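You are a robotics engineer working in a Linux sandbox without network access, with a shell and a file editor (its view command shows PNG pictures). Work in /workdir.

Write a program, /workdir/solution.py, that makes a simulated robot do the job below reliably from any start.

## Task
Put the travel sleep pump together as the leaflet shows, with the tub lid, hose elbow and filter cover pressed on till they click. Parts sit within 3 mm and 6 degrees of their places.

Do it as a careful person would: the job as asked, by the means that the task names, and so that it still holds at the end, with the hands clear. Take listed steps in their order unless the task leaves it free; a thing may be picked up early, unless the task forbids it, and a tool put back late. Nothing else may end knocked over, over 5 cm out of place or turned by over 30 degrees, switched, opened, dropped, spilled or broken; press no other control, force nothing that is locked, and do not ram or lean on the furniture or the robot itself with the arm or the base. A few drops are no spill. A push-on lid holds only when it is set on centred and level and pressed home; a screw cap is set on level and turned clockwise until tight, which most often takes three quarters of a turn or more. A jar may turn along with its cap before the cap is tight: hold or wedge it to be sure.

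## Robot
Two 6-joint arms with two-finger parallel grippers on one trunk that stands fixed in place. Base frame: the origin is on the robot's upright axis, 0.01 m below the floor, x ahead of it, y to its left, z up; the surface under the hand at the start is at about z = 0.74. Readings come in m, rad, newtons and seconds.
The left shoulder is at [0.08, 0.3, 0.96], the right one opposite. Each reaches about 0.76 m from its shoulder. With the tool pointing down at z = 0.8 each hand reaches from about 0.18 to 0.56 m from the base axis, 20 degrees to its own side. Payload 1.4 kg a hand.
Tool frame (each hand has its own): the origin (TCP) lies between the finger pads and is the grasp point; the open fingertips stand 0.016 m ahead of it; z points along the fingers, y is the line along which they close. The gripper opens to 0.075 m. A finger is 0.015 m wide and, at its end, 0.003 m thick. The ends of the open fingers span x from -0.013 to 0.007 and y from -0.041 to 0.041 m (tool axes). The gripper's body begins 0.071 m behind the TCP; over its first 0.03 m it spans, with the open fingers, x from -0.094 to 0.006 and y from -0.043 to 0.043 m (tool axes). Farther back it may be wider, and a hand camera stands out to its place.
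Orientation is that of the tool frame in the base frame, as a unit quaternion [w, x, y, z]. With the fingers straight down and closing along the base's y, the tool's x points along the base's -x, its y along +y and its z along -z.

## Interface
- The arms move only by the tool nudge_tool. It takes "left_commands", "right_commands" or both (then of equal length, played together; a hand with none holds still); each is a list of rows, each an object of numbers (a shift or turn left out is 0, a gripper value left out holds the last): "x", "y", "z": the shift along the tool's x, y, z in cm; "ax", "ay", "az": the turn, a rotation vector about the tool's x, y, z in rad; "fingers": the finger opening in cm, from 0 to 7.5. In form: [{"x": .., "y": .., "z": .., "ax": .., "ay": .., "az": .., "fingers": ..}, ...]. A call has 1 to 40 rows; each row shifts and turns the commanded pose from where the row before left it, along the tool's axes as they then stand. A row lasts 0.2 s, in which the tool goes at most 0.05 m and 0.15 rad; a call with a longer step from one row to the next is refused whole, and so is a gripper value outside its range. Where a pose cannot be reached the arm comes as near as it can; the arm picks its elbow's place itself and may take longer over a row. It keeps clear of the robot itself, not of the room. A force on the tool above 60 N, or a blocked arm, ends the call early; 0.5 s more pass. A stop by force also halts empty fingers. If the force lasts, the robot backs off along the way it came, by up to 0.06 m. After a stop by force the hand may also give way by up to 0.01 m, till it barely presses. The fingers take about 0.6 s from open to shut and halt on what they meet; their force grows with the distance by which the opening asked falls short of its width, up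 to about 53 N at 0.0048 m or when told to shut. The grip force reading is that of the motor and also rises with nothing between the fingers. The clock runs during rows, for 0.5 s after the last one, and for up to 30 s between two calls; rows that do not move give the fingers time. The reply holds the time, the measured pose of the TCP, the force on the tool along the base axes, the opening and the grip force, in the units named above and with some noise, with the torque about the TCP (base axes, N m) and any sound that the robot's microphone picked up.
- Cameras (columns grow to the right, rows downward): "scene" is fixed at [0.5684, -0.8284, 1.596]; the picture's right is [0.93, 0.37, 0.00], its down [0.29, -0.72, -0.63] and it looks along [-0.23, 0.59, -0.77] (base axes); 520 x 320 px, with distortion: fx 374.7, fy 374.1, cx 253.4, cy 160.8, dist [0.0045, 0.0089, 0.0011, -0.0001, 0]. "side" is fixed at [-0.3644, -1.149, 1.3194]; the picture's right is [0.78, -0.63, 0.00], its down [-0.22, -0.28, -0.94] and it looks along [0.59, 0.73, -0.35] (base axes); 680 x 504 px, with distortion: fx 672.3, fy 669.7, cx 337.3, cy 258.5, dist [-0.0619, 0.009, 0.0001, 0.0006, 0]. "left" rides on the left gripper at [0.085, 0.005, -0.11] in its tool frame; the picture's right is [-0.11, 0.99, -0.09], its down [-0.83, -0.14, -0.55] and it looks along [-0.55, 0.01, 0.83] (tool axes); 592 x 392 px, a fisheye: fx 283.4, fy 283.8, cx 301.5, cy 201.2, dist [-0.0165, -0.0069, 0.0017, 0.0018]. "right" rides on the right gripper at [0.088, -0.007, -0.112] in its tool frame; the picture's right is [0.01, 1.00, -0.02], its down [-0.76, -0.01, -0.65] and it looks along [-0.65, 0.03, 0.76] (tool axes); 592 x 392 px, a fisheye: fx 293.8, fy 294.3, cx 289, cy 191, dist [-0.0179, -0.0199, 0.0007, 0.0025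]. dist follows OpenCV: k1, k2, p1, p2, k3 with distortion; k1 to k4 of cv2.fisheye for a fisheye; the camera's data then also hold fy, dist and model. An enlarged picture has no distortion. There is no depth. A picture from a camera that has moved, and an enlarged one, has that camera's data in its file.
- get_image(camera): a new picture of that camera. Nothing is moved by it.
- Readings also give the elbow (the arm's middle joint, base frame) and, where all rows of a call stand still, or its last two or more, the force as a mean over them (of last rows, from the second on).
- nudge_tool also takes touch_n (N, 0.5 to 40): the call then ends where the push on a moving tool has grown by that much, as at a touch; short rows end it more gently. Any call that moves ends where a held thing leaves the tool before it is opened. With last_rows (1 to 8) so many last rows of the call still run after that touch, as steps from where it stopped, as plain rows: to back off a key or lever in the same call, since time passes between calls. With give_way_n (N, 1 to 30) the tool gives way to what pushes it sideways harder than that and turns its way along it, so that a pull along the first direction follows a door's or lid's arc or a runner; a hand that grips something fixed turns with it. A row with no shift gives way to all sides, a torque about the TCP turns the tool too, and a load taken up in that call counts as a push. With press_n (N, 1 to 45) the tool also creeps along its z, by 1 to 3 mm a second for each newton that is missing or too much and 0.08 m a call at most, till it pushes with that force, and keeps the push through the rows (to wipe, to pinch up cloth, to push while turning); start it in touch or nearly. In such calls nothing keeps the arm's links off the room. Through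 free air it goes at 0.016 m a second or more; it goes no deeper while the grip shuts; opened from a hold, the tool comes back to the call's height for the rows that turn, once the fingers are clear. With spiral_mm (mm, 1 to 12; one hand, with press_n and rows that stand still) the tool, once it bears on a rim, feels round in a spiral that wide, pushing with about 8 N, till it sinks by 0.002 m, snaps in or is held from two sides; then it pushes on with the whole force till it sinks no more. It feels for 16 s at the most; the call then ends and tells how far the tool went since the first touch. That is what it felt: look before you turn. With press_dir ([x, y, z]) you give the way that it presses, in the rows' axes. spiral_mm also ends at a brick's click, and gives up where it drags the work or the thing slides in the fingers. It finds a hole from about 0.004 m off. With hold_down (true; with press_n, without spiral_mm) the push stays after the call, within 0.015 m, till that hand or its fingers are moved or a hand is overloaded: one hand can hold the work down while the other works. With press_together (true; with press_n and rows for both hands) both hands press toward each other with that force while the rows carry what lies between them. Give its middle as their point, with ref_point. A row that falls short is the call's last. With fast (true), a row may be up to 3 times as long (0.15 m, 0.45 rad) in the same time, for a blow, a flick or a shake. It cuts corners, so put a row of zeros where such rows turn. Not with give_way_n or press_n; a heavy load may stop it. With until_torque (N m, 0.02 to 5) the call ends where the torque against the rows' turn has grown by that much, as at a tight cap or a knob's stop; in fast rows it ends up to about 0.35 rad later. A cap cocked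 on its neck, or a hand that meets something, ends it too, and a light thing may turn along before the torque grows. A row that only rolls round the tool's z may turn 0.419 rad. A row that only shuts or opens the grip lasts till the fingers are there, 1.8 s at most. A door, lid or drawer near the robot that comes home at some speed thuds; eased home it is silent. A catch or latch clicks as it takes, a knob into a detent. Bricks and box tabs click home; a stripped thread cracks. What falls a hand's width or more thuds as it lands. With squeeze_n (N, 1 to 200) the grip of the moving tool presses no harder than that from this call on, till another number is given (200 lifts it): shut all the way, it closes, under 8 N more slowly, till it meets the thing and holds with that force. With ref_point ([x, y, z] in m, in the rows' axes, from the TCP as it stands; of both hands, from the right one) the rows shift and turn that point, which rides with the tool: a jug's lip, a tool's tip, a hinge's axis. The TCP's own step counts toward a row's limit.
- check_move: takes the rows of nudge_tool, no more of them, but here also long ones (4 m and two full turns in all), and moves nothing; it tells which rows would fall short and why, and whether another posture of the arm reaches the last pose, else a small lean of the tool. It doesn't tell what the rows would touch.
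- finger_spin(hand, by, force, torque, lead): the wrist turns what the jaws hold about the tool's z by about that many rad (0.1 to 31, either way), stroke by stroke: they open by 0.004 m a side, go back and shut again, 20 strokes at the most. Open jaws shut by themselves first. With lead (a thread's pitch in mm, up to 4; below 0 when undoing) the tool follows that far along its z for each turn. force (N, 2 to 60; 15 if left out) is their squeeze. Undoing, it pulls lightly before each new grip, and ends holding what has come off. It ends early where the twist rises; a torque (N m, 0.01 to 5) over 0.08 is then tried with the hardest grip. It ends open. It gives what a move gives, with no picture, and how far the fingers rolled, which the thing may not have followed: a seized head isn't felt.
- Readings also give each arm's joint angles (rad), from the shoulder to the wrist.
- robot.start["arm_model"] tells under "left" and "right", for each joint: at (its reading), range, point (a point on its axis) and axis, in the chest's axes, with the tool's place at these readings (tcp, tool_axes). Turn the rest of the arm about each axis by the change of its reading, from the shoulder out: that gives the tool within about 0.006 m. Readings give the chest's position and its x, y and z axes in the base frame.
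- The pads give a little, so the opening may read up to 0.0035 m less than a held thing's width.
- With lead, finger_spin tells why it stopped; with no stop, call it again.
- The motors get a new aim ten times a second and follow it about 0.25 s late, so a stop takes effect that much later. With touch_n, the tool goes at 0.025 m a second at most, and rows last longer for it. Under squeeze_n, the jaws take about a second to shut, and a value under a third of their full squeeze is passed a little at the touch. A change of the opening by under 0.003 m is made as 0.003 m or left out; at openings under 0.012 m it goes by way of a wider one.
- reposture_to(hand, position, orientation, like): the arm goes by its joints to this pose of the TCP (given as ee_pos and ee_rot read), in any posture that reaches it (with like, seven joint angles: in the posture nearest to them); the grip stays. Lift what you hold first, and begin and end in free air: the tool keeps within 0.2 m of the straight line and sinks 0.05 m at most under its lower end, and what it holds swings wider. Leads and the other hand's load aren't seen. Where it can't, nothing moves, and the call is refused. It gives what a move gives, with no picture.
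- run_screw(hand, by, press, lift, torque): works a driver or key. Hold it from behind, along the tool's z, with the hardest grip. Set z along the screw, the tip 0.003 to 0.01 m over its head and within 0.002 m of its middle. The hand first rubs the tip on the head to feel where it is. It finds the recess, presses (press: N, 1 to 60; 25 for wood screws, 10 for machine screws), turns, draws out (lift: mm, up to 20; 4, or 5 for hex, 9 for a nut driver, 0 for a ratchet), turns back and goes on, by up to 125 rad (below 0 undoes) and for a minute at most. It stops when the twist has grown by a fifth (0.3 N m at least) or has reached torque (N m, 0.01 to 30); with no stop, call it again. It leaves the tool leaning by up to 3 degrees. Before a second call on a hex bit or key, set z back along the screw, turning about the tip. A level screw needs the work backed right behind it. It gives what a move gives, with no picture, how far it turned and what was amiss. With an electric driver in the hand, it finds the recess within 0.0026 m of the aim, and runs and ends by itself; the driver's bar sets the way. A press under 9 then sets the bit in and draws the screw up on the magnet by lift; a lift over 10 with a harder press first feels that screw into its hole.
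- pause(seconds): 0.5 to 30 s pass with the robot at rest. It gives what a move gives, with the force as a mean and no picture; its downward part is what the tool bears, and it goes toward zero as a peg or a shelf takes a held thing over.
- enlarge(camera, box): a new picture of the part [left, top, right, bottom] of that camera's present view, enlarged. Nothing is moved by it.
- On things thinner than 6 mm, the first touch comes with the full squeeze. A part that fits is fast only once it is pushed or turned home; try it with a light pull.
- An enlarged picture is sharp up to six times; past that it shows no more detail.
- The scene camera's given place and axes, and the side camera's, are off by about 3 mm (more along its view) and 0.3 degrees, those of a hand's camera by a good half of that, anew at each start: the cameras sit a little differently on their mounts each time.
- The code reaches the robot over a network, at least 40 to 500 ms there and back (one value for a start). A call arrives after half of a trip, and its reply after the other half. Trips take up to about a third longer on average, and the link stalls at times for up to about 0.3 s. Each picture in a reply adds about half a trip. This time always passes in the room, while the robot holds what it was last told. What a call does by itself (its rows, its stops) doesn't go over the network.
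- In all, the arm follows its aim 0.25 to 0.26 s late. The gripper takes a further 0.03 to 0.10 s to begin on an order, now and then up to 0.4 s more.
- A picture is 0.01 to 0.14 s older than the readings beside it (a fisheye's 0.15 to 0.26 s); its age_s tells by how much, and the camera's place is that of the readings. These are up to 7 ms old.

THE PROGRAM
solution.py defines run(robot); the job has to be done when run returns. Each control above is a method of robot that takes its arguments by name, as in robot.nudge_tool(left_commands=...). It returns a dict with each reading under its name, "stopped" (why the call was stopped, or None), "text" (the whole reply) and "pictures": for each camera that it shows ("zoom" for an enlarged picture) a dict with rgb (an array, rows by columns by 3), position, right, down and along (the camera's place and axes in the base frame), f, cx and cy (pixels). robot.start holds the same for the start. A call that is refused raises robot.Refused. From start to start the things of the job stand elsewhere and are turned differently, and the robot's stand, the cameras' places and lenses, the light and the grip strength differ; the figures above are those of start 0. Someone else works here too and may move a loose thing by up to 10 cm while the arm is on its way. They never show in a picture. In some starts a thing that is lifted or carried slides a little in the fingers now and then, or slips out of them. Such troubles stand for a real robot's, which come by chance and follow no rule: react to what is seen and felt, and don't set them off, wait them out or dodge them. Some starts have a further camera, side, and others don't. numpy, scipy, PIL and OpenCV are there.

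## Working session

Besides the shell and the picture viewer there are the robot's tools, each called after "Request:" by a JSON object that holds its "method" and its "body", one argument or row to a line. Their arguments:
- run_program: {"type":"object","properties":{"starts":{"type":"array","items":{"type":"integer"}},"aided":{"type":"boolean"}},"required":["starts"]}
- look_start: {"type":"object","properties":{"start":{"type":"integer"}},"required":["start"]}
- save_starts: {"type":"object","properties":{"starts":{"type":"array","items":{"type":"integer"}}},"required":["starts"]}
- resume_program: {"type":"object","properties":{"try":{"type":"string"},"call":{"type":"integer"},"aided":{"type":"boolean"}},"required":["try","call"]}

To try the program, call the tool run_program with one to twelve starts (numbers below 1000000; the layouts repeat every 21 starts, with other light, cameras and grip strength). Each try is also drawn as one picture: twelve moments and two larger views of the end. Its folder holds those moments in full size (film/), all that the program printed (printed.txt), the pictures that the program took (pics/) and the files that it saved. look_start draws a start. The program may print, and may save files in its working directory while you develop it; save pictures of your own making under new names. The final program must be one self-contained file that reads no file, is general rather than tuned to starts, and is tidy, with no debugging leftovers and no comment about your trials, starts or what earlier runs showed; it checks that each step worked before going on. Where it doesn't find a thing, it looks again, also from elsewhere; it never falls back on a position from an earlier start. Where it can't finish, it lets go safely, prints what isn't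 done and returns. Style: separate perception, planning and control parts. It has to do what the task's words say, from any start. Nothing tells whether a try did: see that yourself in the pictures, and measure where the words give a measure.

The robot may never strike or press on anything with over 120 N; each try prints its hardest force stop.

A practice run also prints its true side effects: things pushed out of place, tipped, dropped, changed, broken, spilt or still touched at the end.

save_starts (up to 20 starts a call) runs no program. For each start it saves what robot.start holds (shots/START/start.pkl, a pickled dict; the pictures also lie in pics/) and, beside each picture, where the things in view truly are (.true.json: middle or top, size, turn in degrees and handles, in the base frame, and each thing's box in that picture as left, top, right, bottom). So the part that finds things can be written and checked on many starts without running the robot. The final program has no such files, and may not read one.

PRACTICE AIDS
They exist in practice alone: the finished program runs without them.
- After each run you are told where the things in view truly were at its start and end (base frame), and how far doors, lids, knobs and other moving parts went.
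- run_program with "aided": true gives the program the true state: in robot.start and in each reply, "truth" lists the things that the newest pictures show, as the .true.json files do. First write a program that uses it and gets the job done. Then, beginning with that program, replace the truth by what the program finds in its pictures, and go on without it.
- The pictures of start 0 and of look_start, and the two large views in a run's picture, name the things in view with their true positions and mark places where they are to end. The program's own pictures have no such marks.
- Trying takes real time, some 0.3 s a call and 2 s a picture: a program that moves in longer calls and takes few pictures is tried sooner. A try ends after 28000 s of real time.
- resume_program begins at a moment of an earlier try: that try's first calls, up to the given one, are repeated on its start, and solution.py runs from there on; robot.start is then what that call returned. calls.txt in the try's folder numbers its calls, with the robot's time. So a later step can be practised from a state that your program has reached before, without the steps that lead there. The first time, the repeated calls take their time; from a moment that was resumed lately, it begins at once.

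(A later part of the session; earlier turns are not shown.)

```bash
cd /workdir && cat src/f_fit.py src/g_world.py src/h_eyes.py
```

```text
from e_things import *  # build: drop


def spread(shift, angle):
    """The covariance of a small motion (three shifts, three turns) with these deviations."""
    return np.diag(np.concatenate([np.broadcast_to(shift, 3), np.broadcast_to(angle, 3)]) ** 2)


class Body:
    """A shape at a size and a pose. Small motions of a body turn about its pivot, in outer axes."""

    def __init__(self, shape, scale, frame):
        self.shape, self.scale, self.pose = shape, scale, frame

    def at(self, frame):
        return Body(self.shape, self.scale, frame)

    def pivot(self):
        return apply(self.pose, self.shape.middle * self.scale)

    def points(self):
        return apply(self.pose, self.shape.points * self.scale)

    def blocks(self):
        return carry_planes(self.pose, self.shape.blocks * (1, 1, 1, self.scale))

    def moved(self, motion):
        return self.at(small_motion(motion, self.pivot()) @ self.pose)


def small_motion(motion, pivot):
    rotation = turn(motion[3:])
    return pose(pivot + motion[:3] - rotation @ pivot, rotation)


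class Contour:
    """Evenly spread points on those edges of a body that a picture should show."""

    def __init__(self, picture, body, blocks, count, cropped=True):
        shape = body.shape
        eye = picture.pose[:3, 3]
        sight = unit(apply(inverse(body.pose), eye) / body.scale - shape.ends[:, 0])
        facing = (np.einsum("nfk,nk->nf", shape.faces, sight) > 0).sum(axis=1)
        weights = np.where(facing == 1, shape.weights[:, 0], np.where(facing == 2, shape.weights[:, 1], 0))
        edges = np.flatnonzero(weights)
        ends = apply(body.pose, shape.ends[edges] * body.scale)
        along = ends[:, 1] - ends[:, 0]
        lengths = np.linalg.norm(np.cross(along, unit(ends[:, 0] - eye)), axis=1) + 1e-9
        totals = np.cumsum(lengths)
        stations = (np.arange(count) + 0.5) * totals[-1] / count
        index = np.searchsorted(totals, stations)
        shares = (totals[index] - stations) / lengths[index]
        points = ends[index, 1] - along[index] * shares[:, None]
        pixels = picture.project(points)
        shown = np.all((pixels > 3) & (pixels < picture.size - 4), axis=1) | (not cropped)
        shown[shown] = ~hidden(eye, points[shown], np.vstack([body.blocks(), blocks]))
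        index, self.shares = index[shown], shares[shown]
        self.edges, self.points, self.pixels = edges[index], points[shown], pixels[shown]
        self.weights = weights[self.edges]
        self.tones = np.where(facing[self.edges] == 1, shape.tones[self.edges], 0)
        self.tangents = unit(picture.project(self.points + 1e-4 * unit(along[index])) - self.pixels)
        self.normals = self.tangents[:, ::-1] * (1, -1)
        outward = picture.project(self.points + 1e-4 * shape.outward[self.edges] @ body.pose[:3, :3].T) - self.pixels
        self.normals *= np.where((outward * self.normals).sum(axis=1) < 0, -1, 1)[:, None]
        local = apply(inverse(picture.pose), self.points)
        across = self.normals * picture.focal / local[:, 2:]
        self.pulls = np.column_stack([across, -(across * local[:, :2]).sum(axis=1) / local[:, 2]]) @ picture.pose[:3, :3].T
        self.zoom = np.linalg.norm(self.pulls, axis=1)
        self.pulls /= self.zoom[:, None]
        self.spacing, self.contrast = totals[-1] / count, shape.contrast

    def rates(self, pivot):
        """How far each point goes across its edge, in metres as seen, for a small motion."""
        return np.hstack([self.pulls, np.cross(self.points - pivot, self.pulls)])

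    def profiles(self, picture, reach, steps):
        """The strength (0 to 1) of edges in the picture at even steps across each point, and the steps."""
        offsets = np.linspace(-reach, reach, steps)
        step = offsets[1] - offsets[0]
        if not len(self.points):
            return np.zeros((0, steps), np.float32), offsets
        slopes, floor = picture.slopes(step * np.median(self.zoom))
        centres = self.pixels[:, None] + (self.normals * self.zoom[:, None])[:, None] * offsets[:, None]
        change = 0
        for along in np.linspace(-0.4, 0.4, 5) * min(self.spacing, 4 * MM):
            places = (centres + (self.tangents * (along * self.zoom)[:, None])[:, None]).astype(np.float32)
            for axis in (0, 1):
                change = change + (cv2.remap(slopes[axis], places, None, cv2.INTER_LINEAR)
                                   * self.normals[:, axis, None, None].astype(np.float32) / 5)
        power = np.linalg.norm(change, axis=2)
        power[change[..., 0] * self.tones[:, None] > 0.5 * power] *= 0.15
        return power / (floor * self.contrast), offsets

    def peaks(self, picture, reach, keep=5):
        """Offsets and strengths (0 to 1) of the clearest edges near each point."""
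        power, offsets = self.profiles(picture, reach, 41)
        before, here, after = power[:, :-2], power[:, 1:-1], power[:, 2:]
        heights = np.where((here >= before) & (here > after), here, 0)
        between = 0.5 * (before - after) / np.minimum(before - 2 * here + after, -1e-6)
        places = offsets[1:-1] + np.clip(between, -0.5, 0.5) * (offsets[1] - offsets[0])
        best = np.argsort(-heights, axis=1)[:, :keep]
        heights = np.take_along_axis(heights, best, axis=1)
        strengths = heights ** 2 / (heights ** 2 + 2.0) * (0.6 + 0.4 * heights / (heights[:, :1] + 1e-6))
        return np.take_along_axis(places, best, axis=1), strengths


class Evidence:
    """Edges found near the contours of bodies that move as one, linear in that motion."""

    def __init__(self, views, pivot, reach, count):
        self.contours = [Contour(picture, body, blocks, count) for picture, body, blocks in views]
        found = [contour.peaks(view[0], reach) for contour, view in zip(self.contours, views)]
        self.places = np.vstack([places for places, _ in found]).astype(np.float32)
        self.strengths = np.vstack([strengths for _, strengths in found]).astype(np.float32)
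        self.rates = np.vstack([contour.rates(pivot) for contour in self.contours])
        self.weights = np.concatenate([contour.weights for contour in self.contours])
        self.noise = np.hypot(0.12 * MM, 0.5 / np.concatenate([contour.zoom for contour in self.contours]))

    def _matches(self, motions, width):
        misses = self.places - (motions @ self.rates.T).astype(np.float32)[..., None]
        widths = np.maximum(width, 1.5 * self.noise).astype(np.float32)[:, None]
        return misses, self.strengths * np.exp(-0.5 * np.minimum((misses / widths) ** 2, 60)), widths[:, 0]

    def support(self, motions, width):
        """The share of the contour that lies on edges after each of these motions."""
        return self._matches(motions, width)[1].max(axis=-1) @ self.weights / max(self.weights.sum(), 1e-9)

    def improve(self, motions, width, prior, prior_information):
        """One robust least-squares step for each motion; also gives the information in the edges."""
        misses, matches, widths = self._matches(motions, width)
        matches = matches * self.strengths
        shares = matches / (matches.sum(axis=-1, keepdims=True) + 0.15)
        worth = self.weights / widths ** 2 * min(1.0, 60 * len(self.contours) / max(len(widths), 1))
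        information = (self.rates.T * (shares.sum(axis=-1) * worth)[:, None]) @ self.rates
        pull = ((shares * misses).sum(axis=-1) * worth) @ self.rates + (prior - motions) @ prior_information
        return motions + np.linalg.solve(information + prior_information, pull[..., None])[..., 0], information


class Fit:
    """The motion that lays bodies onto their edges in the pictures.

    `views` holds (picture, body, blocks that may hide it); `doubt` is the covariance of the motion."""

    def __init__(self, views, doubt, pivot=None, count=260):
        self.pivot = views[0][1].pivot() if pivot is None else pivot
        prior_information = np.linalg.inv(doubt)
        rates = np.vstack([Contour(*view, 60).rates(self.pivot) for view in views] + [np.zeros((1, 6))])
        reach = np.clip(2.5 * np.sqrt(np.percentile(((rates @ doubt) * rates).sum(axis=1), 90)), 2 * MM, 20 * MM)
        random = np.random.default_rng(0)
        total = np.zeros(6)
        scatter = doubt
        while True:
            self.motion = small_motion(total, self.pivot)
            self.evidence = Evidence([(picture, body.at(self.motion @ body.pose), blocks)
                                      for picture, body, blocks in views], self.pivot + total[:3], reach, count)
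            tries = random.standard_normal((int(reach / MM * 60), 6)) @ np.linalg.cholesky(scatter).T
            tries = tries[np.argsort(-self.evidence.support(tries, reach / 8))[:len(tries) // 25]]
            tries[-1] = 0
            for width in reach / np.array([6, 8, 10, 14, 18, 18]):
                tries, information = self.evidence.improve(tries, width, -total, prior_information)
            supports = self.evidence.support(tries, reach / 18)
            surprise = (((tries + total) @ prior_information) * (tries + total)).sum(axis=1)
            best = np.argmax(supports - 0.002 * surprise)
            total = total + tries[best]
            if reach <= 1.5 * MM:
                break
            reach = max(reach / 3, 1.5 * MM)
            rates = self.evidence.rates
            scatter = np.linalg.inv(prior_information + rates.T @ rates / (len(rates) + 1) / (reach / 8) ** 2)
        self.vector = total
        self.motion = small_motion(total, self.pivot)
        self.information = information[best]
        self.support = float(self.evidence.support(tries[best], 0.3 * MM))
        self.shown = len(self.evidence.weights) / (count * len(views))
        self.body = views[0][1].at(self.motion @ views[0][1].pose)
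from f_fit import *  # build: drop


class Frame:
    """A rigid frame with an uncertain pose in its parent; its six numbers are a small motion about `middle`."""

    size = 6

    def __init__(self, parent, anchor, middle=np.zeros(3)):
        self.parent, self.anchor, self.middle = parent, anchor, middle

    def local(self, change):
        return small_motion(change, apply(self.anchor, self.middle)) @ self.anchor

    def absorb(self, change):
        self.anchor = self.local(change)

    def pose(self):
        return self.parent.pose() @ self.anchor if self.parent else self.anchor


class Arm:
    """An arm's readings, and the errors that lie between them and where the tool truly is."""

    OFFSETS, SAG, BASE, WOBBLE = (slice(start, start + 6) for start in range(0, 24, 6))
    WOBBLE_SPREAD = np.array([0.8 * MM] * 3 + [0.2 * DEG] * 3)
    SPREAD = np.array([0.02, 0.02, 0.02, 0.05, 0.045, 0.04, 1e-4, 0.03, 0.03, 0.08, 0.08, 1e-4,
                       0.01, 0.004, 0.004, 0.01, 0.015, 0.003, *WOBBLE_SPREAD])
    WEIGHT_AT = np.array([-0.04, 0, -0.1])
    size, parent = len(SPREAD), None

    def __init__(self, name, start):
        self.name = name
        self.kinematics = Kinematics(start["arm_model"][name], np.array(start["chest position"]))
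        self.errors = np.zeros(self.size)
        self.posture = self.home = self.kinematics.solve(self.read_tool(start))
        self.opening = start[name + "_opening"]
        self.mount = inverse(self.read_tool(start)) @ Picture(start["pictures"][name]).pose
        self.bulk = Bulk(self.mount)

    def read_tool(self, reply):
        rotation = Rotation.from_quat(np.roll(reply[self.name + "_ee_rot"], -1))
        return pose(reply[self.name + "_ee_pos"], rotation.as_matrix())

    def _slack(self, postures, errors):
        return errors[self.OFFSETS] + errors[self.SAG] * self.kinematics.levers(postures, self.WEIGHT_AT)[..., 2]

    def frames(self, postures, change=0):
        """The true poses of the tool and of the links at these readings."""
        errors = self.errors + change
        base = small_motion(errors[self.BASE], self.kinematics.foot)
        true = postures + self._slack(postures, errors)
        tools = base @ self.kinematics.forward(true) @ small_motion(errors[self.WOBBLE], np.zeros(3))
        return tools, base @ self.kinematics.links(true)

    def solve(self, tools):
        """The readings at which the tool truly has these poses, and their margins (below 0: out of reach)."""
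        base = small_motion(self.errors[self.BASE], self.kinematics.foot)
        true = self.kinematics.solve(inverse(base) @ tools @ inverse(small_motion(self.errors[self.WOBBLE], np.zeros(3))))
        postures = true - self._slack(true - self.errors[self.OFFSETS], self.errors)
        return postures, np.minimum(self.kinematics.margin(postures), self.kinematics.margin(true) + 0.05)

    def local(self, change):
        return self.frames(self.posture, change)[0]

    def absorb(self, change):
        self.errors = self.errors + change

    def pose(self):
        return self.local(0)

    def blocks(self, posture=None):
        return self.bulk.blocks(*self.frames(self.posture if posture is None else posture), self.opening)

    def skin(self, postures, openings):
        return self.bulk.skin(*self.frames(postures), openings)


class World:
    """What is believed of the arms, the cameras and the things: a Kalman filter over all their errors.

    The first number of the state is the size of the things against their nominal one."""

    def __init__(self, start):
        self.scale = 1.0
        self.covariance = np.array([[0.05 ** 2]])
        self.spans = {}
        self.arms = {hand: Arm(hand, start) for hand in HANDS}
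        self.cameras, self.things = {}, {}
        for arm in self.arms.values():
            self._enrol(arm, np.diag(arm.SPREAD ** 2))
        for name, data in start["pictures"].items():
            arm = self.arms.get(name)
            self.cameras[name] = Frame(arm, arm.mount if arm else Picture(data).pose)
            self._enrol(self.cameras[name], spread(2.5 * MM, 0.2 * DEG) if arm else spread(4 * MM, 0.35 * DEG))
        across = np.concatenate([arm.skin(arm.posture[None], WIDEST)[0, :, 1] for arm in self.arms.values()])
        self.free_sides = across.min() - 15 * MM, across.max() + 15 * MM    # no wall stands between these

    def _enrol(self, frame, doubt):
        if frame not in self.spans:
            self.spans[frame] = slice(len(self.covariance), len(self.covariance) + frame.size)
            self.covariance = np.pad(self.covariance, (0, frame.size))
        span = self.spans[frame]
        self.covariance[span], self.covariance[:, span] = 0, 0
        self.covariance[span, span] = doubt

    def put(self, name, frame, doubt, parent=None):
        """Takes a thing to be at this pose from now on, riding on the parent; the doubt is in the parent's axes."""
        thing = self.things.setdefault(name, Frame(None, frame, SHAPES[name].middle * self.size_of(name)))
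        thing.parent, thing.anchor = parent, inverse(parent.pose()) @ frame if parent else frame
        self._enrol(thing, doubt)

    def forget(self, name):
        self.things.pop(name, None)

    def loosen(self, name, doubt):
        span = self.spans[self.things[name]]
        self.covariance[span, span] += doubt

    def size_of(self, name):
        return 1.0 if name == LEAFLET else self.scale

    def body(self, name):
        return Body(SHAPES[name], self.size_of(name), self.things[name].pose())

    def other(self, arm):
        return next(other for other in self.arms.values() if other is not arm)

    def held_by(self, arm):
        return next((name for name, thing in self.things.items() if thing.parent is arm), None)

    def table_height(self):
        return self.things[PUMP].pose()[2, 3]

    def seats(self, part):
        return self.things[PUMP].pose() @ poses((part.seat + part.symmetries[:, :3, 3]) * self.scale,
                                                part.symmetries[:, :3, :3])

    def nearest_seat(self, part, frame):
        return min(self.seats(part), key=lambda seat: gap(seat, frame)[1])

    def move_arm(self, arm, posture):
        """A new reading. The part of the arm's error that no model explains fades as the joints travel."""
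        kept = math.exp(-np.abs(posture - arm.posture).sum() / 0.8)
        arm.posture = posture
        arm.errors[arm.WOBBLE] *= kept
        wobble = np.arange(len(self.covariance))[self.spans[arm]][arm.WOBBLE]
        self.covariance[wobble] *= kept
        self.covariance[:, wobble] *= kept
        self.covariance[wobble, wobble] += (1 - kept ** 2) * arm.WOBBLE_SPREAD ** 2

    def rates(self, frame, pivot):
        """The small motion of a frame, about the pivot, for a change in each number of the state."""
        rates = np.zeros((6, len(self.covariance)))
        while frame:
            outer = frame.parent.pose() if frame.parent else np.eye(4)
            back = inverse(frame.pose())
            for column, change in enumerate(np.eye(frame.size) * 1e-5, self.spans[frame].start):
                motion = (outer @ frame.local(change) @ back - np.eye(4)) / 1e-5
                rates[:, column] = [*apply(motion, pivot), motion[2, 1], motion[0, 2], motion[1, 0]]
            frame = frame.parent
        return rates

    def seen_rates(self, name, camera):
        """The same for a thing as a camera sees it: a larger thing looks like a nearer one."""
        pivot, eye = self.body(name).pivot(), self.cameras[camera]
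        rates = self.rates(self.things[name], pivot) - self.rates(eye, pivot)
        rates[:3, 0] = (eye.pose() - self.things[name].pose())[:3, 3] / self.scale * (name != LEAFLET)
        return rates

    def doubt(self, rates):
        return rates @ self.covariance @ rates.T

    def learn(self, rates, motion, noise, keep_doubt=False):
        gain = np.linalg.solve(self.doubt(rates) + noise, rates @ self.covariance).T
        change = gain @ motion
        if not keep_doubt:
            rest = np.eye(len(change)) - gain @ rates
            self.covariance = rest @ self.covariance @ rest.T + gain @ noise @ gain.T
        self.scale += change[0]
        for frame, span in self.spans.items():
            frame.absorb(change[span])
from g_world import *  # build: drop

NO_BLOCKS = np.zeros((0, 6, 4))
LEAST_SUPPORT = 0.5     # the share of a thing's contour that has to lie on edges for it to count as seen
LEAST_SHOWN = 0.2


class Eyes:
    """Takes pictures and lets the world learn from what they show."""

    def __init__(self, robot, world):
        self.robot, self.world = robot, world
        self.lenses = {camera: Picture(data) for camera, data in robot.start["pictures"].items()}
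        self.casts = {camera: lens.colour_cast() for camera, lens in self.lenses.items()}

    def take(self, camera, box=None):
        if box is None:
            picture = Picture(self.robot.get_image(camera=camera)["pictures"][camera])
        else:
            picture = Picture(self.robot.enlarge(camera=camera, box=[float(side) for side in box])["pictures"]["zoom"])
        if camera in HANDS:
            arm = self.world.arms[camera]
            self.world.move_arm(arm, arm.kinematics.solve(picture.pose @ inverse(arm.mount)))
        picture.camera, picture.cast = camera, self.casts[camera]
        return picture

    def lens(self, camera):
        self.lenses[camera].pose = self.world.cameras[camera].pose()
        return self.lenses[camera]

    def close_up(self, camera, points, border):
        """An enlarged picture of these points with a border around them."""
        lens = self.lens(camera)
        pixels = np.clip(lens.project(points), 0, lens.size)
        low, high = pixels.min(axis=0), pixels.max(axis=0)
        border = border * lens.focal[0] / np.linalg.norm(points.mean(axis=0) - lens.pose[:3, 3])
        half = np.minimum(np.maximum((high - low) / 2 + border, lens.size / 12), (190, lens.size[1] / 2))
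        middle = np.clip((low + high) / 2, half, lens.size - half)
        return self.take(camera, [*(middle - half), *(middle + half)])

    def blocks(self, without=None):
        """The bulk of all that may hide a thing."""
        return np.vstack([arm.blocks() for arm in self.world.arms.values()]
                         + [self.world.body(name).blocks() for name, thing in self.world.things.items()
                            if name != without])

    def share_in_view(self, camera, name):
        return len(Contour(self.lens(camera), self.world.body(name), self.blocks(name), 100).points) / 100

    def _learn(self, fit, doubt, rates, eye, radius):
        """Hands a fit to the filter, unless it is too weak or too far from what was expected."""
        if fit.shown < LEAST_SHOWN or fit.support < LEAST_SUPPORT:
            return False
        information = fit.information + np.linalg.inv(spread(0.1, 1))
        motion = np.linalg.solve(information, (fit.information + np.linalg.inv(doubt)) @ fit.vector)
        sight = np.pad(fit.pivot - eye, (0, 3))
        noise = (np.linalg.inv(information) + np.outer(sight, sight) * (0.15 * MM / radius) ** 2
                 + spread(0.15 * MM + 0.0003 * np.linalg.norm(sight), 0.25 * MM / radius))
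        if motion @ np.linalg.solve(self.world.doubt(rates) + noise, motion) > 40:
            return False
        self.world.learn(rates, motion, noise)
        return True

    def measure(self, picture, name, doubt=None):
        """Fits a thing to a picture; tells whether it was seen where it should be."""
        picture.pose = self.world.cameras[picture.camera].pose()
        body, rates = self.world.body(name), self.world.seen_rates(name, picture.camera)
        if doubt is None:
            doubt = 2 * self.world.doubt(rates) + spread(0.7 * MM, 0.5 * DEG)
        fit = Fit([(picture, body, self.blocks(name))], doubt)
        return self._learn(fit, doubt, rates, picture.pose[:3, 3], body.shape.radius)

    def look_at(self, name, cameras):
        """Measures a thing with those of the cameras that face it. Tells whether any saw it; None if none could."""
        seen = []
        for camera in cameras:
            if camera in self.lenses and self.share_in_view(camera, name) > LEAST_SHOWN:
                seen.append(self.measure(self.close_up(camera, self.world.body(name).points(), 20 * MM), name))
        return any(seen) if seen else None

    def find_own_fingers(self, hand):
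        """Measures how the hand's camera truly sits, by where it sees the fingertips."""
        arm, camera = self.world.arms[hand], self.world.cameras[hand]
        shape = fingertip_shape(arm.opening)
        picture = self.close_up(hand, apply(arm.pose(), shape.points), 8 * MM)
        picture.pose = camera.pose()
        pivot = arm.pose()[:3, 3]
        rates = self.world.rates(arm, pivot) - self.world.rates(camera, pivot)
        doubt = 2 * self.world.doubt(rates)
        fit = Fit([(picture, Body(shape, 1.0, arm.pose()), NO_BLOCKS)], doubt, pivot)
        return self._learn(fit, doubt, rates, picture.pose[:3, 3], shape.radius)
```

```bash
cd /workdir && cat src/i_search.py src/n_survey.py
```

```text
from h_eyes import *  # build: drop

DIRECTIONS = 8


def colour_mask(picture, bounds):
    return cv2.inRange(picture.colours(), *np.array(bounds, float)) // 255


def edge_maps(picture, shape, tolerance):
    """For each direction, how much it looks as if an edge of the shape ran within `tolerance` pixels."""
    (along_x, along_y), floor = picture.slopes(0.5 * tolerance)
    xx, yy, xy = (np.einsum("ijk,ijk->ij", *pair) for pair in ((along_x, along_x), (along_y, along_y), (along_x, along_y)))
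    power, angle = xx + yy, np.arctan2(2 * xy, xx - yy)
    strength = power / (power + 4 * (floor * shape.contrast) ** 2) * (power > 0.6 * cv2.dilate(power, None))
    disc = cv2.getStructuringElement(cv2.MORPH_ELLIPSE, (2 * round(0.7 * tolerance) + 1,) * 2)
    maps = np.dstack([cv2.dilate(strength * np.maximum(np.cos(angle - 2 * math.pi * step / DIRECTIONS), 0) ** 2, disc)
                      for step in range(DIRECTIONS)])
    maps = cv2.GaussianBlur(maps, (0, 0), 0.4 * tolerance)
    clutter = cv2.GaussianBlur(maps.mean(axis=2), (0, 0), 2 * tolerance)[..., None]
    coloured = cv2.dilate(colour_mask(picture, shape.colour), disc, iterations=2)[..., None]
    return ((maps - 0.5 * clutter + 0.3) * (0.3 + 0.7 * coloured) * 190).clip(0, 255).astype(np.uint8)


def headings(shape, rotation, height, span=(0, 2 * math.pi)):
    """Poses over the origin in which a resting shape is tried."""
    count = math.ceil((span[1] - span[0]) * shape.radius / (2.4 * search_grain(shape)))
    return poses(height * UP, turns(2, np.linspace(*span, count, endpoint=False)) @ rotation)


def search_grain(shape):
    return max(2 * MM, shape.radius / 28)


def match_tile(picture, maps, bodies, centre, count):
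    """For each body, how well its contour meets edges when it is shifted to each point of a square grid."""
    grain = search_grain(bodies[0].shape)
    contours = [Contour(picture, body.at(shifted(body.pose, centre)), NO_BLOCKS, 70, cropped=False) for body in bodies]
    cells = [np.round((contour.points - centre) / grain).astype(int) for contour in contours]
    low, high = np.vstack(cells).min(axis=0), np.vstack(cells).max(axis=0)
    z, x, y = np.mgrid[low[2]:high[2] + 1, low[0] - count:high[0] + count + 1, low[1] - count:high[1] + count + 1]
    pixels = np.round(picture.project(np.stack([x, y, z], axis=-1) * grain + centre)).astype(int)
    columns, rows = np.moveaxis(np.clip(pixels, -1, picture.size), -1, 0)
    unseen = np.pad(maps, ((0, 1), (0, 1), (0, 0)), constant_values=80)
    windows = np.lib.stride_tricks.sliding_window_view(np.moveaxis(unseen[rows, columns], -1, 0).copy(),
                                                       (2 * count + 1,) * 2, axis=(2, 3))
    for contour, cell in zip(contours, cells):
        directions = np.round(np.arctan2(*contour.normals.T[::-1]) * DIRECTIONS / math.pi).astype(int) % DIRECTIONS
        x, y, z = (cell - low).T
        yield windows[directions, z, x, y].sum(axis=0, dtype=np.uint16) / (190 * len(cell))


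def likely_places(picture, bodies, area, blocks, wanted):
    """The few level shifts of the bodies, into the area (two corners), that best meet the picture's edges."""
    shape, eye = bodies[0].shape, picture.pose[:3, 3]
    grain, level = search_grain(shape), np.mean([body.pivot()[2] for body in bodies])
    distance = np.linalg.norm([*np.mean(area, axis=0), level] - eye)
    maps = edge_maps(picture, shape, max(grain * picture.focal[0] / distance, 1))
    extent = np.ptp(area, axis=0)
    tiles = np.ceil(extent / (0.35 * distance)).astype(int)
    count = math.ceil((extent / tiles).max() / grain / 2)
    found = []
    for tile in np.ndindex(*tiles):
        centre = np.append(area[0] + extent * np.add(tile, 0.5) / tiles, 0)
        if unit(centre + level * UP - eye) @ picture.pose[:3, 2] > 0.35:
            for body, scores in zip(bodies, match_tile(picture, maps, bodies, centre, count)):
                peaks = np.argwhere(scores == cv2.dilate(scores, np.ones((9, 9))))
                found += [(scores[tuple(peak)], body.at(shifted(body.pose, centre + np.append(peak - count, 0) * grain)))
                          for peak in peaks[np.argsort(-scores[tuple(peaks.T)])[:2]]]
    places = []
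    for score, body in sorted(found, key=lambda entry: -entry[0]):
        if len(places) == wanted or score < 0.5:
            break
        gaps = [gap(body.pose, place.pose) for place in places]
        if (all(distance > 4 * grain or angle > 20 * DEG for distance, angle in gaps)
                and hidden(eye, body.points(), blocks).mean() < 0.6):
            body.score = score
            places.append(body)
    return places


def colour_share(picture, fit):
    """How much of a fitted contour has the shape's own colour beside it."""
    contour, mask = fit.evidence.contours[0], colour_mask(picture, fit.body.shape.colour)
    beside = contour.normals * np.maximum(1.5 * MM * contour.zoom, 2.5)[:, None]
    return cv2.remap(mask, np.float32([contour.pixels + beside, contour.pixels - beside]), None,
                     cv2.INTER_NEAREST).max(axis=0).mean()


class Finder:
    """Finds things whose place is not known."""

    TABLE_HEIGHT = 0.74

    def __init__(self, world, eyes):
        self.world, self.eyes = world, eyes

    def _best_fit(self, picture, name, frames, area, depth, tilt):
        """The best fit of a thing in any of these poses, shifted into the area."""
        picture.pose = self.world.cameras[picture.camera].pose()
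        blocks = self.eyes.blocks(name)
        fits = []
        bodies = [Body(SHAPES[name], self.world.size_of(name), frame) for frame in frames]
        for body in likely_places(picture, bodies, area, blocks, 5):
            grain, sight = search_grain(body.shape), np.pad(body.pivot() - picture.pose[:3, 3], (0, 3))
            doubt = spread(grain, [tilt, tilt, 1.5 * grain / body.shape.radius]) + np.outer(sight, sight) * depth ** 2
            fit = Fit([(picture, body, blocks)], doubt)
            if fit.shown > 0.3 and fit.support > LEAST_SUPPORT and colour_share(picture, fit) > 0.5:
                fits.append(fit)
        return max(fits, key=lambda fit: fit.support + 0.1 * fit.shown, default=None)

    def _adopt(self, picture, name, seen):
        """Brings the belief into line with a body as it was seen, and then measures it finely."""
        for _ in range(2):
            body, eye = self.world.body(name), self.world.cameras[picture.camera].pose()
            local = inverse(picture.pose) @ seen.pose
            target = body.at(eye @ pose(local[:3, 3] * body.scale / seen.scale, local[:3, :3]))
            motion = [*target.pivot() - body.pivot(), *turn_vector(target.pose[:3, :3] @ body.pose[:3, :3].T)]
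            self.world.learn(self.world.seen_rates(name, picture.camera), motion, spread(0.3 * MM, 0.3 * DEG), True)
        return self.eyes.measure(picture, name, spread(1.5 * MM, 1.5 * MM / body.shape.radius))

    def _stances(self, name, any_face):
        """The poses over the origin in which a thing may rest."""
        shape, table = SHAPES[name], self.world.table_height()
        part = next((part for part in PARTS if part.name == name), None)
        if part is None:
            return headings(shape, np.eye(3), table, (-0.7, 0.7) if name == LEAFLET else (0, 2 * math.pi))
        stances = []
        for rotation, height, steadiness in part.rests:
            if any_face or rotation[2, 2] > 0.9 or rotation[2, 2] > -0.5 and part.topples and steadiness > 0.35:
                repeats = np.sum(rotation[2] @ part.symmetries[:, :3, :3] @ rotation[2] > 0.9)
                stances += list(headings(shape, rotation, table + 9 * MM + height, (0, 2 * math.pi / repeats)))
        return stances

    def find(self, picture, names, area, any_face=False):
        """Searches an area of a picture for things, and gives the names of those that it has placed."""
        fits = {name: self._best_fit(picture, name, self._stances(name, any_face), area, 0.02,
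                                     0.5 * DEG if name in STANDING_FLAT else 5 * DEG) for name in names}
        placed = []
        for name in sorted(filter(fits.get, fits), key=lambda name: -fits[name].support):
            body = fits[name].body
            if all(np.linalg.norm(body.pivot() - fits[other].body.pivot()) > 0.5 * min(body.shape.radius, SHAPES[other].radius)
                   for other in placed if (other in BOARDS) == (name in BOARDS)):
                if name in STANDING_FLAT:
                    frame = level_pose((*body.pose[:2, 3], self.world.table_height()), heading_of(body.pose))
                    self.world.put(name, frame, spread([0.03, 0.03, 3 * MM], [0.1 * DEG, 0.1 * DEG, 10 * DEG]))
                else:
                    self.world.put(name, body.pose, spread(0.02, 10 * DEG))
                self._adopt(picture, name, body)
                placed.append(name)
        return placed

    def find_pump(self, picture, area):
        """Finds the pump with a camera whose own pose may be far off, and so learns that pose."""
        world, shape = self.world, SHAPES[PUMP]
        known = PUMP in world.things
        table = world.table_height() if known else self.TABLE_HEIGHT
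        span = heading_of(world.body(PUMP).pose) + np.array([-0.15, 0.2]) if known else (0, 2 * math.pi)
        frames = np.vstack([headings(shape, np.eye(3), table + share * (picture.pose[2, 3] - table), span)
                            for share in (-0.1, -0.05, 0, 0.05, 0.1)])
        fit = self._best_fit(picture, PUMP, frames, area, 0.025, (3 if picture.camera in HANDS else 0.5) * DEG)
        if fit is None or fit.support < 0.6:
            return False
        if not known:
            world.put(PUMP, level_pose((*fit.body.pose[:2, 3], table), heading_of(fit.body.pose)),
                      spread([0.1, 0.1, 0.015], [0.05 * DEG, 0.05 * DEG, 20 * DEG]))
        return self._adopt(picture, PUMP, fit.body)
from m_handling import *  # build: drop

PATCH = 0.2     # half the side of the piece of table that one picture is searched over


def square(middle, half):
    return np.array([np.subtract(middle[:2], half), np.add(middle[:2], half)])


def level_points(area, height):
    """A grid over an area at one height."""
    return np.array([(x, y, height) for x, y in itertools.product(*np.linspace(*area, 7).T)])


class Survey:
    """Looks round till each thing has been seen in one place from two sides."""

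    def __init__(self, world, eyes, driver, random):
        self.world, self.eyes, self.driver, self.random = world, eyes, driver, random
        self.finder = Finder(world, eyes)

    def begin(self):
        for hand in HANDS:
            self.eyes.find_own_fingers(hand)
        self._find_pump()
        for arm in self.world.arms.values():
            self._calibrate(arm)
        middle = self.world.body(PUMP).pivot()
        for camera in ("scene", *HANDS):
            self._search(camera, [LEAFLET], square((0.75, middle[1]), (0.2, 0.3)))
            for side in (1, -1):
                self._search(camera, BOARDS, square((0.5, middle[1] + side * 0.28), 0.25))
        spots = [self.world.body(name).pivot() for name in BOARDS if name in self.world.things]
        return self.seek([*BOARDS, *(part.name for part in PARTS)], spots)

    def _find_pump(self):
        area = square((0.48, 0), (0.22, 0.4))
        for swivel in (0, 0.3, 0.5):
            if swivel:
                for arm in self.world.arms.values():
                    self.driver.follow(arm, [arm.home + (-swivel * np.sign(arm.kinematics.foot[1]), -swivel, 0, 0, 0, 0)])
            for camera in ("scene", *HANDS, "side"):
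                if camera in self.eyes.lenses and self._sees_pump(camera, area, Finder.TABLE_HEIGHT):
                    return
                self.world.forget(PUMP)
        raise Mishap("the pump is nowhere to be seen")

    def _sees_pump(self, camera, area, height):
        return self.finder.find_pump(self.eyes.close_up(camera, level_points(area, height + 0.04), 0.1), area)

    def _calibrate(self, arm):
        """Learns an arm's errors from how its camera sees the pump from several sides."""
        sights, seen = [], 0
        while seen < 3 and len(sights) < 7:
            pump = self.world.body(PUMP)
            self.view(arm, pump.points(), 0.3 if seen else 0.4, sights)
            seen += bool(seen and self.eyes.look_at(PUMP, [arm.name])
                         or self._sees_pump(arm.name, square(pump.pivot(), 0.09), pump.pose[2, 3]))
        if not seen:
            raise Mishap("the %s hand's camera does not see the pump" % arm.name)
        self.driver.park(arm)

    def view(self, arm, points, distance, sights):
        """Brings a hand's camera to where it sees the points otherwise than along these lines of sight."""
        viewpoint = plan_viewpoint(self.world, arm, points, distance, self.random, unlike=sights)
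        if viewpoint is not None:
            with contextlib.suppress(Mishap):
                self.driver.travel(arm, viewpoint)
        sights.append(points.mean(axis=0) - self.world.cameras[arm.name].pose()[:3, 3])

    def _search(self, camera, names, area, any_face=False):
        """Searches one picture for those of the things that have no place; keeps what a close look bears out."""
        missing = [name for name in names if name not in self.world.things]
        if not missing:
            return []
        picture = self.eyes.close_up(camera, level_points(area, self.world.table_height() + 0.02), 0.03)
        found = self.finder.find(picture, missing, area, any_face)
        for name in found:
            if not self.eyes.look_at(name, [camera]):
                self.world.forget(name)
        return [name for name in found if name in self.world.things]

    def _visit(self, spot, names, any_face):
        area = square(spot, PATCH)
        arm = self.world.arms["left" if spot[1] > 0 else "right"]
        self.driver.park(self.world.other(arm))
        once, sights = self._search("scene", names, area, any_face), []
        while len(sights) < (4 if once else 2) and (once or set(names) - set(self.world.things)):
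            if once and len(sights) >= 2:
                self.view(arm, self.world.body(once[0]).points(), 0.25, sights)
            else:
                self.view(arm, level_points(square(spot, 0.7 * PATCH), self.world.table_height()), 0.38, sights)
            for name in list(once):
                seen = self.eyes.look_at(name, [arm.name])
                if seen is not None:
                    once.remove(name)
                if seen is False:
                    self.world.forget(name)
            once += self._search(arm.name, names, area, any_face)
        for name in once:
            self.world.forget(name)

    def seek(self, names, spots, any_face=False):
        """Finds those of the things that have no place: round the spots first, then all over the table."""
        middle = self.world.body(PUMP).pivot()
        sweep = [(x, middle[1] + y) for y in (0.3, 0, -0.3) for x in (0.62, 0.36)]
        for index, spot in enumerate([*spots, *spots, *sweep]):
            if set(names) - set(self.world.things) - set(BOARDS):
                self._visit(spot, names, any_face or index >= len(spots))
        return [name for name in names if name not in self.world.things]
```

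```bash
cd /workdir && cat src/j_planner.py src/k_paths.py
```

```text
from i_search import *  # build: drop

# ======================================================================================
# Planning: grasps, viewpoints and paths that are in reach and touch nothing.
# ======================================================================================

HOVER = 45 * MM             # how far above a grasp the hand stops to look
ROOMY = 4.0                 # a clearance of this many allowances is as good as any


def wide_opening(width):
    return np.minimum(width + 20 * MM, WIDEST)


def loose_opening(width):
    return np.maximum(width + 6 * MM, 12.5 * MM)


class Obstacles:
    """All that one arm has to keep clear of."""

    def __init__(self, world, arm, without=(), with_other_arm=True):
        self.table = world.table_height()
        self.groups = []
        for name in world.things:
            if name not in without and name != world.held_by(arm):
                self.add(world.body(name))
        for other in world.arms.values():
            if with_other_arm and other is not arm:
                self.add_arm(other, other.posture, 15 * MM)
        sides = [thing.pose()[1, 3] + side * (0.45 if name == PUMP else 0.16)
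                 for name, thing in world.things.items() if not thing.parent for side in (1, -1)]
        world.free_sides = self.sides = min(*sides, *world.free_sides), max(*sides, *world.free_sides)

    def add(self, body):
        self._add_group(body.blocks(), apply(body.pose, body.shape.points * body.scale), 30 * MM)

    def add_arm(self, arm, posture, berth):
        self._add_group(arm.blocks(posture) + (0, 0, 0, berth), arm.skin(posture[None], WIDEST)[0], berth + 45 * MM)

    def _add_group(self, blocks, points, reach):
        self.groups.append((blocks.astype(np.float32), points.min(axis=0) - reach, points.max(axis=0) + reach))

    def distances(self, points):
        """How far points are from the nearest obstacle, at the least."""
        x, y, z = flat = np.ascontiguousarray(points.reshape(-1, 3).T, np.float32)
        trunk = np.minimum(np.maximum(x - 0.16, z - 0.90), np.maximum(x - 0.06, np.abs(y) - 0.06))
        nearest = np.minimum.reduce([z - self.table, y - self.sides[0], self.sides[1] - y, trunk])
        for blocks, low, high in self.groups:
            near = np.flatnonzero((z < high[2]) & (y > low[1]) & (y < high[1]) & (x > low[0]) & (x < high[0]))
            gaps = (blocks[..., :3] @ flat[:, near] - blocks[..., 3:]).max(axis=1).min(axis=0)
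            nearest[near] = np.minimum(nearest[near], gaps)
        return nearest.reshape(points.shape[:-1])

    def clearance(self, arm, postures, openings, floor=0.0, extra=0.0):
        """For each posture, the least ratio of a skin point's distance to its allowance (below 1: too near)."""
        if not len(postures):
            return np.zeros(0)
        points, allowance = arm.skin(postures, openings), arm.bulk.allowance
        floors = np.where(allowance > 3 * MM, 0, floor)
        distances = np.minimum(self.distances(points), points[..., 2] - floors)
        return np.minimum((distances / (allowance + np.reshape(extra, (-1, 1)))).min(axis=1), ROOMY)


class Grasps:
    """Many ways to hold a part: poses of the tool in the part's frame, with a cost for a weak hold."""

    def __init__(self, world, part, frames, random, count=50000):
        found = []
        for grip in part.grips:
            tools = self._sample(grip.half * world.scale, random, count // len(part.grips))
            place = pose(grip.at * world.scale, grip.axes)
            tools = tools[np.any([maybe_in_reach(arm, frame @ place @ tools)
                                  for arm in world.arms.values() for frame in frames], axis=0)]
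            costs = grip.penalty + self._weakness(tools, grip.half * world.scale, place)
            holds = np.isfinite(costs)
            found.append((place @ tools[holds], costs[holds], np.full(holds.sum(), grip)))
        self.tools, self.costs, self.grips = (np.concatenate(column) for column in zip(*found))
        self.widths = np.array([grip.width for grip in self.grips]) * world.scale

    @staticmethod
    def _sample(half, random, count):
        """Tool poses that lay a point of the pads' middle line on a point of the patch."""
        rotations = turns(1, random.uniform(0, 2 * math.pi, count)) @ turns(2, math.pi * random.integers(2, size=count))
        contacts = np.insert(random.uniform(-1, 1, (count, 2)) * half, 1, 0, axis=1)
        pads = np.array([0.5, 0, 16]) * MM + random.uniform(2.5 * MM, 12 * MM, (count, 1)) * (-0.2, 0, -1)
        return poses(contacts - (rotations @ pads[..., None])[..., 0], rotations)

    @staticmethod
    def _weakness(tools, halves, place):
        """A hold is weak where the pads cover little of the patch, or do so far from the part's axis."""
        grid = np.meshgrid(*(np.linspace(-half, half, 1 + int(half / (0.8 * MM))) for half in halves))
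        patch = np.insert(np.reshape(grid, (2, -1)).T, 1, 0, axis=1)
        across, _, along = np.moveaxis(apply(inverse(tools).astype(np.float32), patch.astype(np.float32)), -1, 0) / MM
        covered = (along < 14) & (along > -10) & (across < 4.5) & (across > np.maximum(-11, along / 2 - 11))
        shares = covered / np.maximum(covered.sum(axis=1, keepdims=True), 1)
        centres = shares @ patch
        extent = np.sqrt(np.maximum(shares @ (patch ** 2).sum(axis=1) - (centres ** 2).sum(axis=1), 0))
        lever = np.linalg.norm(apply(place, centres)[:, :2], axis=1)
        return np.where(extent > 0.5 * MM, 5 * MM / (extent + 0.5 * MM) + lever / (50 * MM), np.inf).astype(np.float32)


def maybe_in_reach(arm, tools):
    """A quick test that leaves the arm's errors out and is generous for it."""
    likely = tools[:, 2, 2] < 0.1
    likely[likely] = arm.kinematics.margin(arm.kinematics.solve(shifted(tools[likely], (-20 * MM, 0, 0)))) > -0.15
    return likely


def reach_costs(arm, tools, lift):
    """The cost of working at tool poses that must also be in reach when lifted."""
    costs = np.full(len(tools), np.inf)
    likely = np.flatnonzero(maybe_in_reach(arm, tools))
    margin = np.minimum(arm.solve(tools[likely])[1], arm.solve(shifted(tools[likely], lift * UP))[1])
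    tilt = np.arccos(np.clip(-tools[likely, 2, 2], -1, 1))
    costs[likely] = np.where(margin > 0.05, 0.08 / np.maximum(margin, 0.05) + 0.5 * tilt ** 2, np.inf)
    return costs


class Station:
    """A pose at which a part is taken or left, with what each grasp costs there for each arm.

    The costs first tell only of reach; `check` adds what a grasp would come near."""

    def __init__(self, world, part, grasps, frame, seat=False, penalty=0.0):
        self.world, self.part, self.grasps, self.seat, self.penalty = world, part, grasps, seat, penalty
        self.body = Body(part.shape, world.scale, frame)
        lift = part.lead + 20 * MM if seat else HOVER
        self.costs = np.float32([reach_costs(arm, frame @ grasps.tools, lift) for arm in world.arms.values()])
        self.checked = np.zeros(self.costs.shape, bool)
        self.shorts = np.zeros_like(self.costs)

    def check(self, hands, grasps):
        shares = np.array([0, 0.5, 1] if self.seat else [0])
        for hand, arm in enumerate(self.world.arms.values()):
            chosen = grasps[(hands == hand) & ~self.checked[hands, grasps]]
            if len(chosen):
                clearance = np.array([self._clearance(arm, chosen, share * self.part.short) for share in shares])
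                costs = np.where(clearance >= 1, 1.2 / np.maximum(clearance, 1), np.inf) + 0.4 * shares[:, None]
                self.costs[hand, chosen] += costs.min(axis=0)
                self.shorts[hand, chosen] = shares[costs.argmin(axis=0)] * self.part.short
                self.checked[hand, chosen] = True

    def _clearance(self, arm, chosen, short):
        body = self.body.at(shifted(self.body.pose, short * UP))
        tools, widths = body.pose @ self.grasps.tools[chosen], self.grasps.widths[chosen]
        others, everything = (Obstacles(self.world, arm, [self.part.name], with_other_arm=False) for _ in range(2))
        everything.add(body)
        lowest = apply(self.body.pose, self.body.shape.points * self.body.scale)[:, 2].min()
        floor = 0 if self.seat else lowest - 1.5 * MM
        others.table = everything.table = min(others.table, lowest - 1.5 * MM)
        opened = loose_opening(widths) if self.seat else wide_opening(widths)
        clearance = np.full(len(tools), ROOMY)
        for obstacles, openings, lift in ((everything, loose_opening(widths) + MM, 0), (others, widths, 0),
                                          (others, opened, 0), (everything, opened, 0),
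                                          (everything, opened, 12 * MM), (everything, opened, 30 * MM)):
            left = np.flatnonzero(clearance >= 1)
            found = obstacles.clearance(arm, arm.solve(shifted(tools[left], lift * UP))[0], openings[left], floor)
            clearance[left] = np.minimum(clearance[left], found if obstacles is others else ROOMY * (found >= 1))
        return clearance


class Leg:
    """One carry of a part, from station to station, by the best grasp. It costs infinitely much if there is none."""

    def __init__(self, start, end):
        self.start, self.end = start, end
        grasps = start.grasps
        while True:
            costs = self.bounds(start, end)
            hands, chosen = np.unravel_index(np.argsort(costs, axis=None)[:60], costs.shape)
            self.cost = costs[hands[0], chosen[0]]
            if np.isinf(self.cost) or (start.checked & end.checked)[hands[0], chosen[0]]:
                break
            for station in (end, start):
                open_ones = np.isfinite(start.costs[hands, chosen] + end.costs[hands, chosen])
                station.check(hands[open_ones], chosen[open_ones])
        self.arm = start.world.arms[HANDS[hands[0]]]
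        self.grasp, self.grip = grasps.tools[chosen[0]], grasps.grips[chosen[0]]
        self.width, self.short = grasps.widths[chosen[0]], float(end.shorts[hands[0], chosen[0]])

    @staticmethod
    def bounds(start, end):
        return start.costs + end.costs + start.grasps.costs + end.penalty


class Router:
    """Finds how to bring a part to its seat: in one carry, or by setting it down to take it anew."""

    SET_DOWN = 1.0      # what setting a part down costs beyond the two carries

    def __init__(self, world, part, random):
        self.world, self.part = world, part
        self.grasps = Grasps(world, part, [world.body(part.name).pose, *world.seats(part)], random)
        self.seats = [Station(world, part, self.grasps, seat, seat=True) for seat in world.seats(part)]
        self.stops = []

    def legs(self):
        start = Station(self.world, self.part, self.grasps, self.world.body(self.part.name).pose)
        routes = [self._direct(start)]
        if self._cost(routes[0]) > 8:
            self.stops = [Station(self.world, self.part, self.grasps, frame, penalty=self.SET_DOWN + 0.15 / steadiness)
                          for frame, steadiness in table_poses(self.world, self.part)]
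            routes.append(self._by_stop(start, self._direct, self._direct_bound))
        if np.isinf(min(map(self._cost, routes))):
            routes.append(self._by_stop(start, lambda stop: self._by_stop(stop, self._direct, self._direct_bound),
                                        lambda stop: 1 - stop.body.pose[2, 2], wanted=1))
        best = min(routes, key=self._cost)
        return best if np.isfinite(self._cost(best)) else []

    @staticmethod
    def _cost(route):
        return sum(leg.cost for leg in route) if route else np.inf

    def _direct(self, start):
        return [min((Leg(start, seat) for seat in self.seats), key=lambda leg: leg.cost)]

    def _direct_bound(self, start):
        return min(Leg.bounds(start, seat).min() for seat in self.seats)

    def _by_stop(self, start, onward, onward_bound, wanted=6):
        untried, routes = list(self.stops), []
        while untried and len(routes) < wanted:
            bounds = [Leg.bounds(start, stop).min() + onward_bound(stop) for stop in untried]
            if np.isinf(min(bounds)):
                break
            first = Leg(start, untried.pop(np.argmin(bounds)))
            route = [first, *onward(first.end)] if np.isfinite(first.cost) else []
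            if len(route) > 1 and np.isfinite(self._cost(route)):
                routes.append(route)
        return min(routes, key=self._cost, default=[])


def table_poses(world, part):
    """Poses in which a part can be set down on the bare table, and how steady each is."""
    pump = world.body(PUMP).pivot()
    spots = np.mgrid[max(0.26, pump[0] - 0.24):0.46:0.01, pump[1] - 0.42:pump[1] + 0.42:0.01].reshape(2, -1).T
    blocks = np.vstack([world.body(name).blocks() for name in world.things if name != part.name])
    points = np.insert(spots, 2, world.table_height() + 5 * MM, axis=1)
    room = (blocks[..., :3] @ points.T - blocks[..., 3:]).max(axis=1).min(axis=0) - part.shape.radius
    spots, room = spots[room > 15 * MM], room[room > 15 * MM]
    if not len(spots):
        return []
    chosen = {np.argmin(np.linalg.norm(spots - wish, axis=1) - 1.5 * np.minimum(room, 60 * MM))
              for wish in ((0.3, 0), (0.36, 0.2), (0.36, -0.2))}
    found = []
    for index, (rotation, height, steadiness) in itertools.product(chosen, part.rests):
        if steadiness > 0.12 and rotation[2, 2] > -0.9 or rotation[2, 2] > 0.9:
            for heading in np.arange(0, 360, 30) * DEG:
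                turned = turns(2, heading) @ rotation
                foot = spots[index] - (turned @ part.shape.middle)[:2]
                found.append((pose((*foot, world.table_height() + height * world.scale), turned), steadiness))
    return found
from j_planner import *  # build: drop


def raised(arm, posture, rise):
    """A posture with the tool that much higher, and drawn in if it has to be."""
    tool = arm.frames(posture)[0]
    inward = unit((arm.kinematics.foot - tool[:3, 3]) * (1, 1, 0))
    for height, draw in itertools.product((rise, rise / 2), (0, 0.015, 0.03, 0.06, -0.03, -0.06)):
        lifted, margin = arm.solve(shifted(tool, height * UP + draw * inward))
        if margin > 0.02:
            return lifted
    return posture


def fill_in(postures, step):
    """Postures along straight lines in joint space, with no joint turning more than a step between them."""
    return np.vstack([np.linspace(first, second, 2 + int(np.abs((second - first) * (1, 1, 1, 0.6, 0.6, 0.4)).max() / step))
                      for first, second in zip(postures, postures[1:])])


def path_clearance(world, arm, obstacles, waypoints):
    """The least clearance along a path; more room is asked for the farther it is from its ends."""
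    postures = fill_in(waypoints, 0.03)
    tools = arm.frames(postures)[0]
    from_ends = np.minimum(*(np.abs(postures - end).max(axis=1) for end in postures[[0, -1]]))
    extra = np.clip(0.06 * (from_ends - 0.05), 0, 15 * MM)
    clearance = obstacles.clearance(arm, postures, arm.opening, extra=extra)
    held = world.held_by(arm)
    if held:
        points = apply(tools @ world.things[held].anchor, SHAPES[held].points * world.scale)
        clearance = np.minimum(clearance, obstacles.distances(points).min(axis=1) / (3 * MM + extra))
    return clearance[from_ends > 0.02].min(initial=ROOMY)


def plan_path(world, arm, goal, random):
    """Waypoints from the arm's posture to the goal, or None if no way is free."""
    obstacles = Obstacles(world, arm)
    start = arm.posture
    heights = [arm.frames(end)[0][2, 3] - world.table_height() for end in (start, goal)]

    def candidates():
        if np.abs(goal - start).max() < 0.4 or min(heights) > 0.15:
            yield [start, goal]
        for detours, level in itertools.product((0, 12), (0.13, 0.18, 0.24)):
            first, last = (raised(arm, end, max(level - height, 15 * MM)) for end, height in zip((start, goal), heights))
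            if not detours:
                yield [start, first, last, goal]
            for _ in range(detours):
                middle = (first + last) / 2 + random.normal((0, -0.3, 0.1, 0, 0, 0), 0.25)
                if arm.kinematics.margin(middle) > 0.02:
                    yield [start, first, middle, last, goal]

    best = 0.5, None
    for waypoints in candidates():
        best = max(best, (path_clearance(world, arm, obstacles, waypoints), waypoints), key=lambda entry: entry[0])
        if best[0] >= 1:
            break
    return best[1]


def plan_viewpoint(world, arm, points, distance, random, busy=(), unlike=()):
    """A posture from which the arm's camera sees the points, from about that distance.

    It stays clear of the other arm in each of the `busy` postures, and in the last of them it looks past
    that arm. `unlike` holds lines of sight from which the new one should differ."""
    count, centre = 6000, points.mean(axis=0)
    rotations = (turns(2, random.uniform(0, 2 * math.pi, count)) @ turns(1, random.uniform(0, 1.2, count))
                 @ turns(2, random.uniform(0, 2 * math.pi, count)) @ FINGERS_DOWN)
    ranges = distance * np.exp(random.uniform(-0.3, 0.8, count))
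    sights = unit(random.uniform((-0.6, -0.6, 1), (0.6, -0.25, 1), (count, 3)))
    tools = poses(centre - (rotations @ apply(arm.mount, sights * ranges[:, None])[..., None])[..., 0], rotations)
    postures, margins = arm.solve(tools)
    eyes = (tools @ arm.mount)[:, :3, 3]
    costs = np.abs(np.log(ranges / distance)) + 0.12 * np.abs(postures - arm.posture).sum(axis=1)
    local = apply(inverse(tools @ arm.mount), points[::4])
    across, down = np.moveaxis(local[..., :2] / local[..., 2:], -1, 0)
    costs += 3 * np.mean((np.abs(across) > 1.2) | (down < -0.7) | (down > 0.05), axis=1)
    for sight in unlike:
        costs += 1.5 * (unit(centre - eyes) @ unit(sight)) ** 2
    safe = (margins > 0.08) & (tools[:, 2, 3] > world.table_height() + 0.13) & (tools[:, 0, 3] < 0.55)
    order = np.flatnonzero(safe)[np.argsort(costs[safe])]
    other = world.other(arm)
    obstacles = Obstacles(world, arm)
    for posture in busy:
        obstacles.add_arm(other, posture, 45 * MM)
    screens = other.blocks(busy[-1] if len(busy) else None)
    for batch in np.array_split(order, len(order) // 60 + 1):
        batch = batch[obstacles.clearance(arm, postures[batch], WIDEST, extra=15 * MM) >= 1]
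        if len(batch):
            return postures[min(batch, key=lambda index: costs[index] + 2 * hidden(eyes[index], points, screens).mean())]
    return None


def tool_on_spot(rotations, spot):
    """Tool poses whose lowest fingertip corner lies on the spot."""
    corners = rotations @ TIP_CORNERS.T
    second = np.clip(0.5 + (corners[..., 2:, 0] - corners[..., 2:, 1]) / (2 * MM), 0, 1)
    return poses(spot - corners[..., 0] * (1 - second) - corners[..., 1] * second, rotations)


def plan_push(world, name, spot, opening, random):
    """The arm and the turn of its tool for pushing down on a spot of a thing, or None."""
    count, options = 3000, []
    rotations = turns(2, random.uniform(0, 2 * math.pi, count)) @ turns(1, random.uniform(-1.1, 0.5, count)) @ FINGERS_DOWN
    tools = tool_on_spot(rotations, spot)
    for arm in world.arms.values():
        postures = arm.solve(tools)[0]
        wrist_levers = np.linalg.norm(arm.kinematics.levers(postures, TIP_CORNERS[1])[:, 3:, 2], axis=1)
        costs = reach_costs(arm, tools, 25 * MM) + wrist_levers / 0.1
        best = np.argsort(costs)[:150]
        clearance = np.minimum(Obstacles(world, arm, [name], False).clearance(arm, postures[best], opening), 3 * Obstacles(
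            world, arm, [], False).clearance(arm, arm.solve(shifted(tools[best], 2 * MM * UP))[0], opening) - 1)
        costs = costs[best] + np.where(clearance >= 1, 1 / np.maximum(clearance, 1), np.inf)
        options.append((costs.min(), arm, rotations[best[costs.argmin()]]))
    cost, arm, rotation = min(options, key=lambda option: option[0])
    return (arm, rotation) if np.isfinite(cost) else None
```

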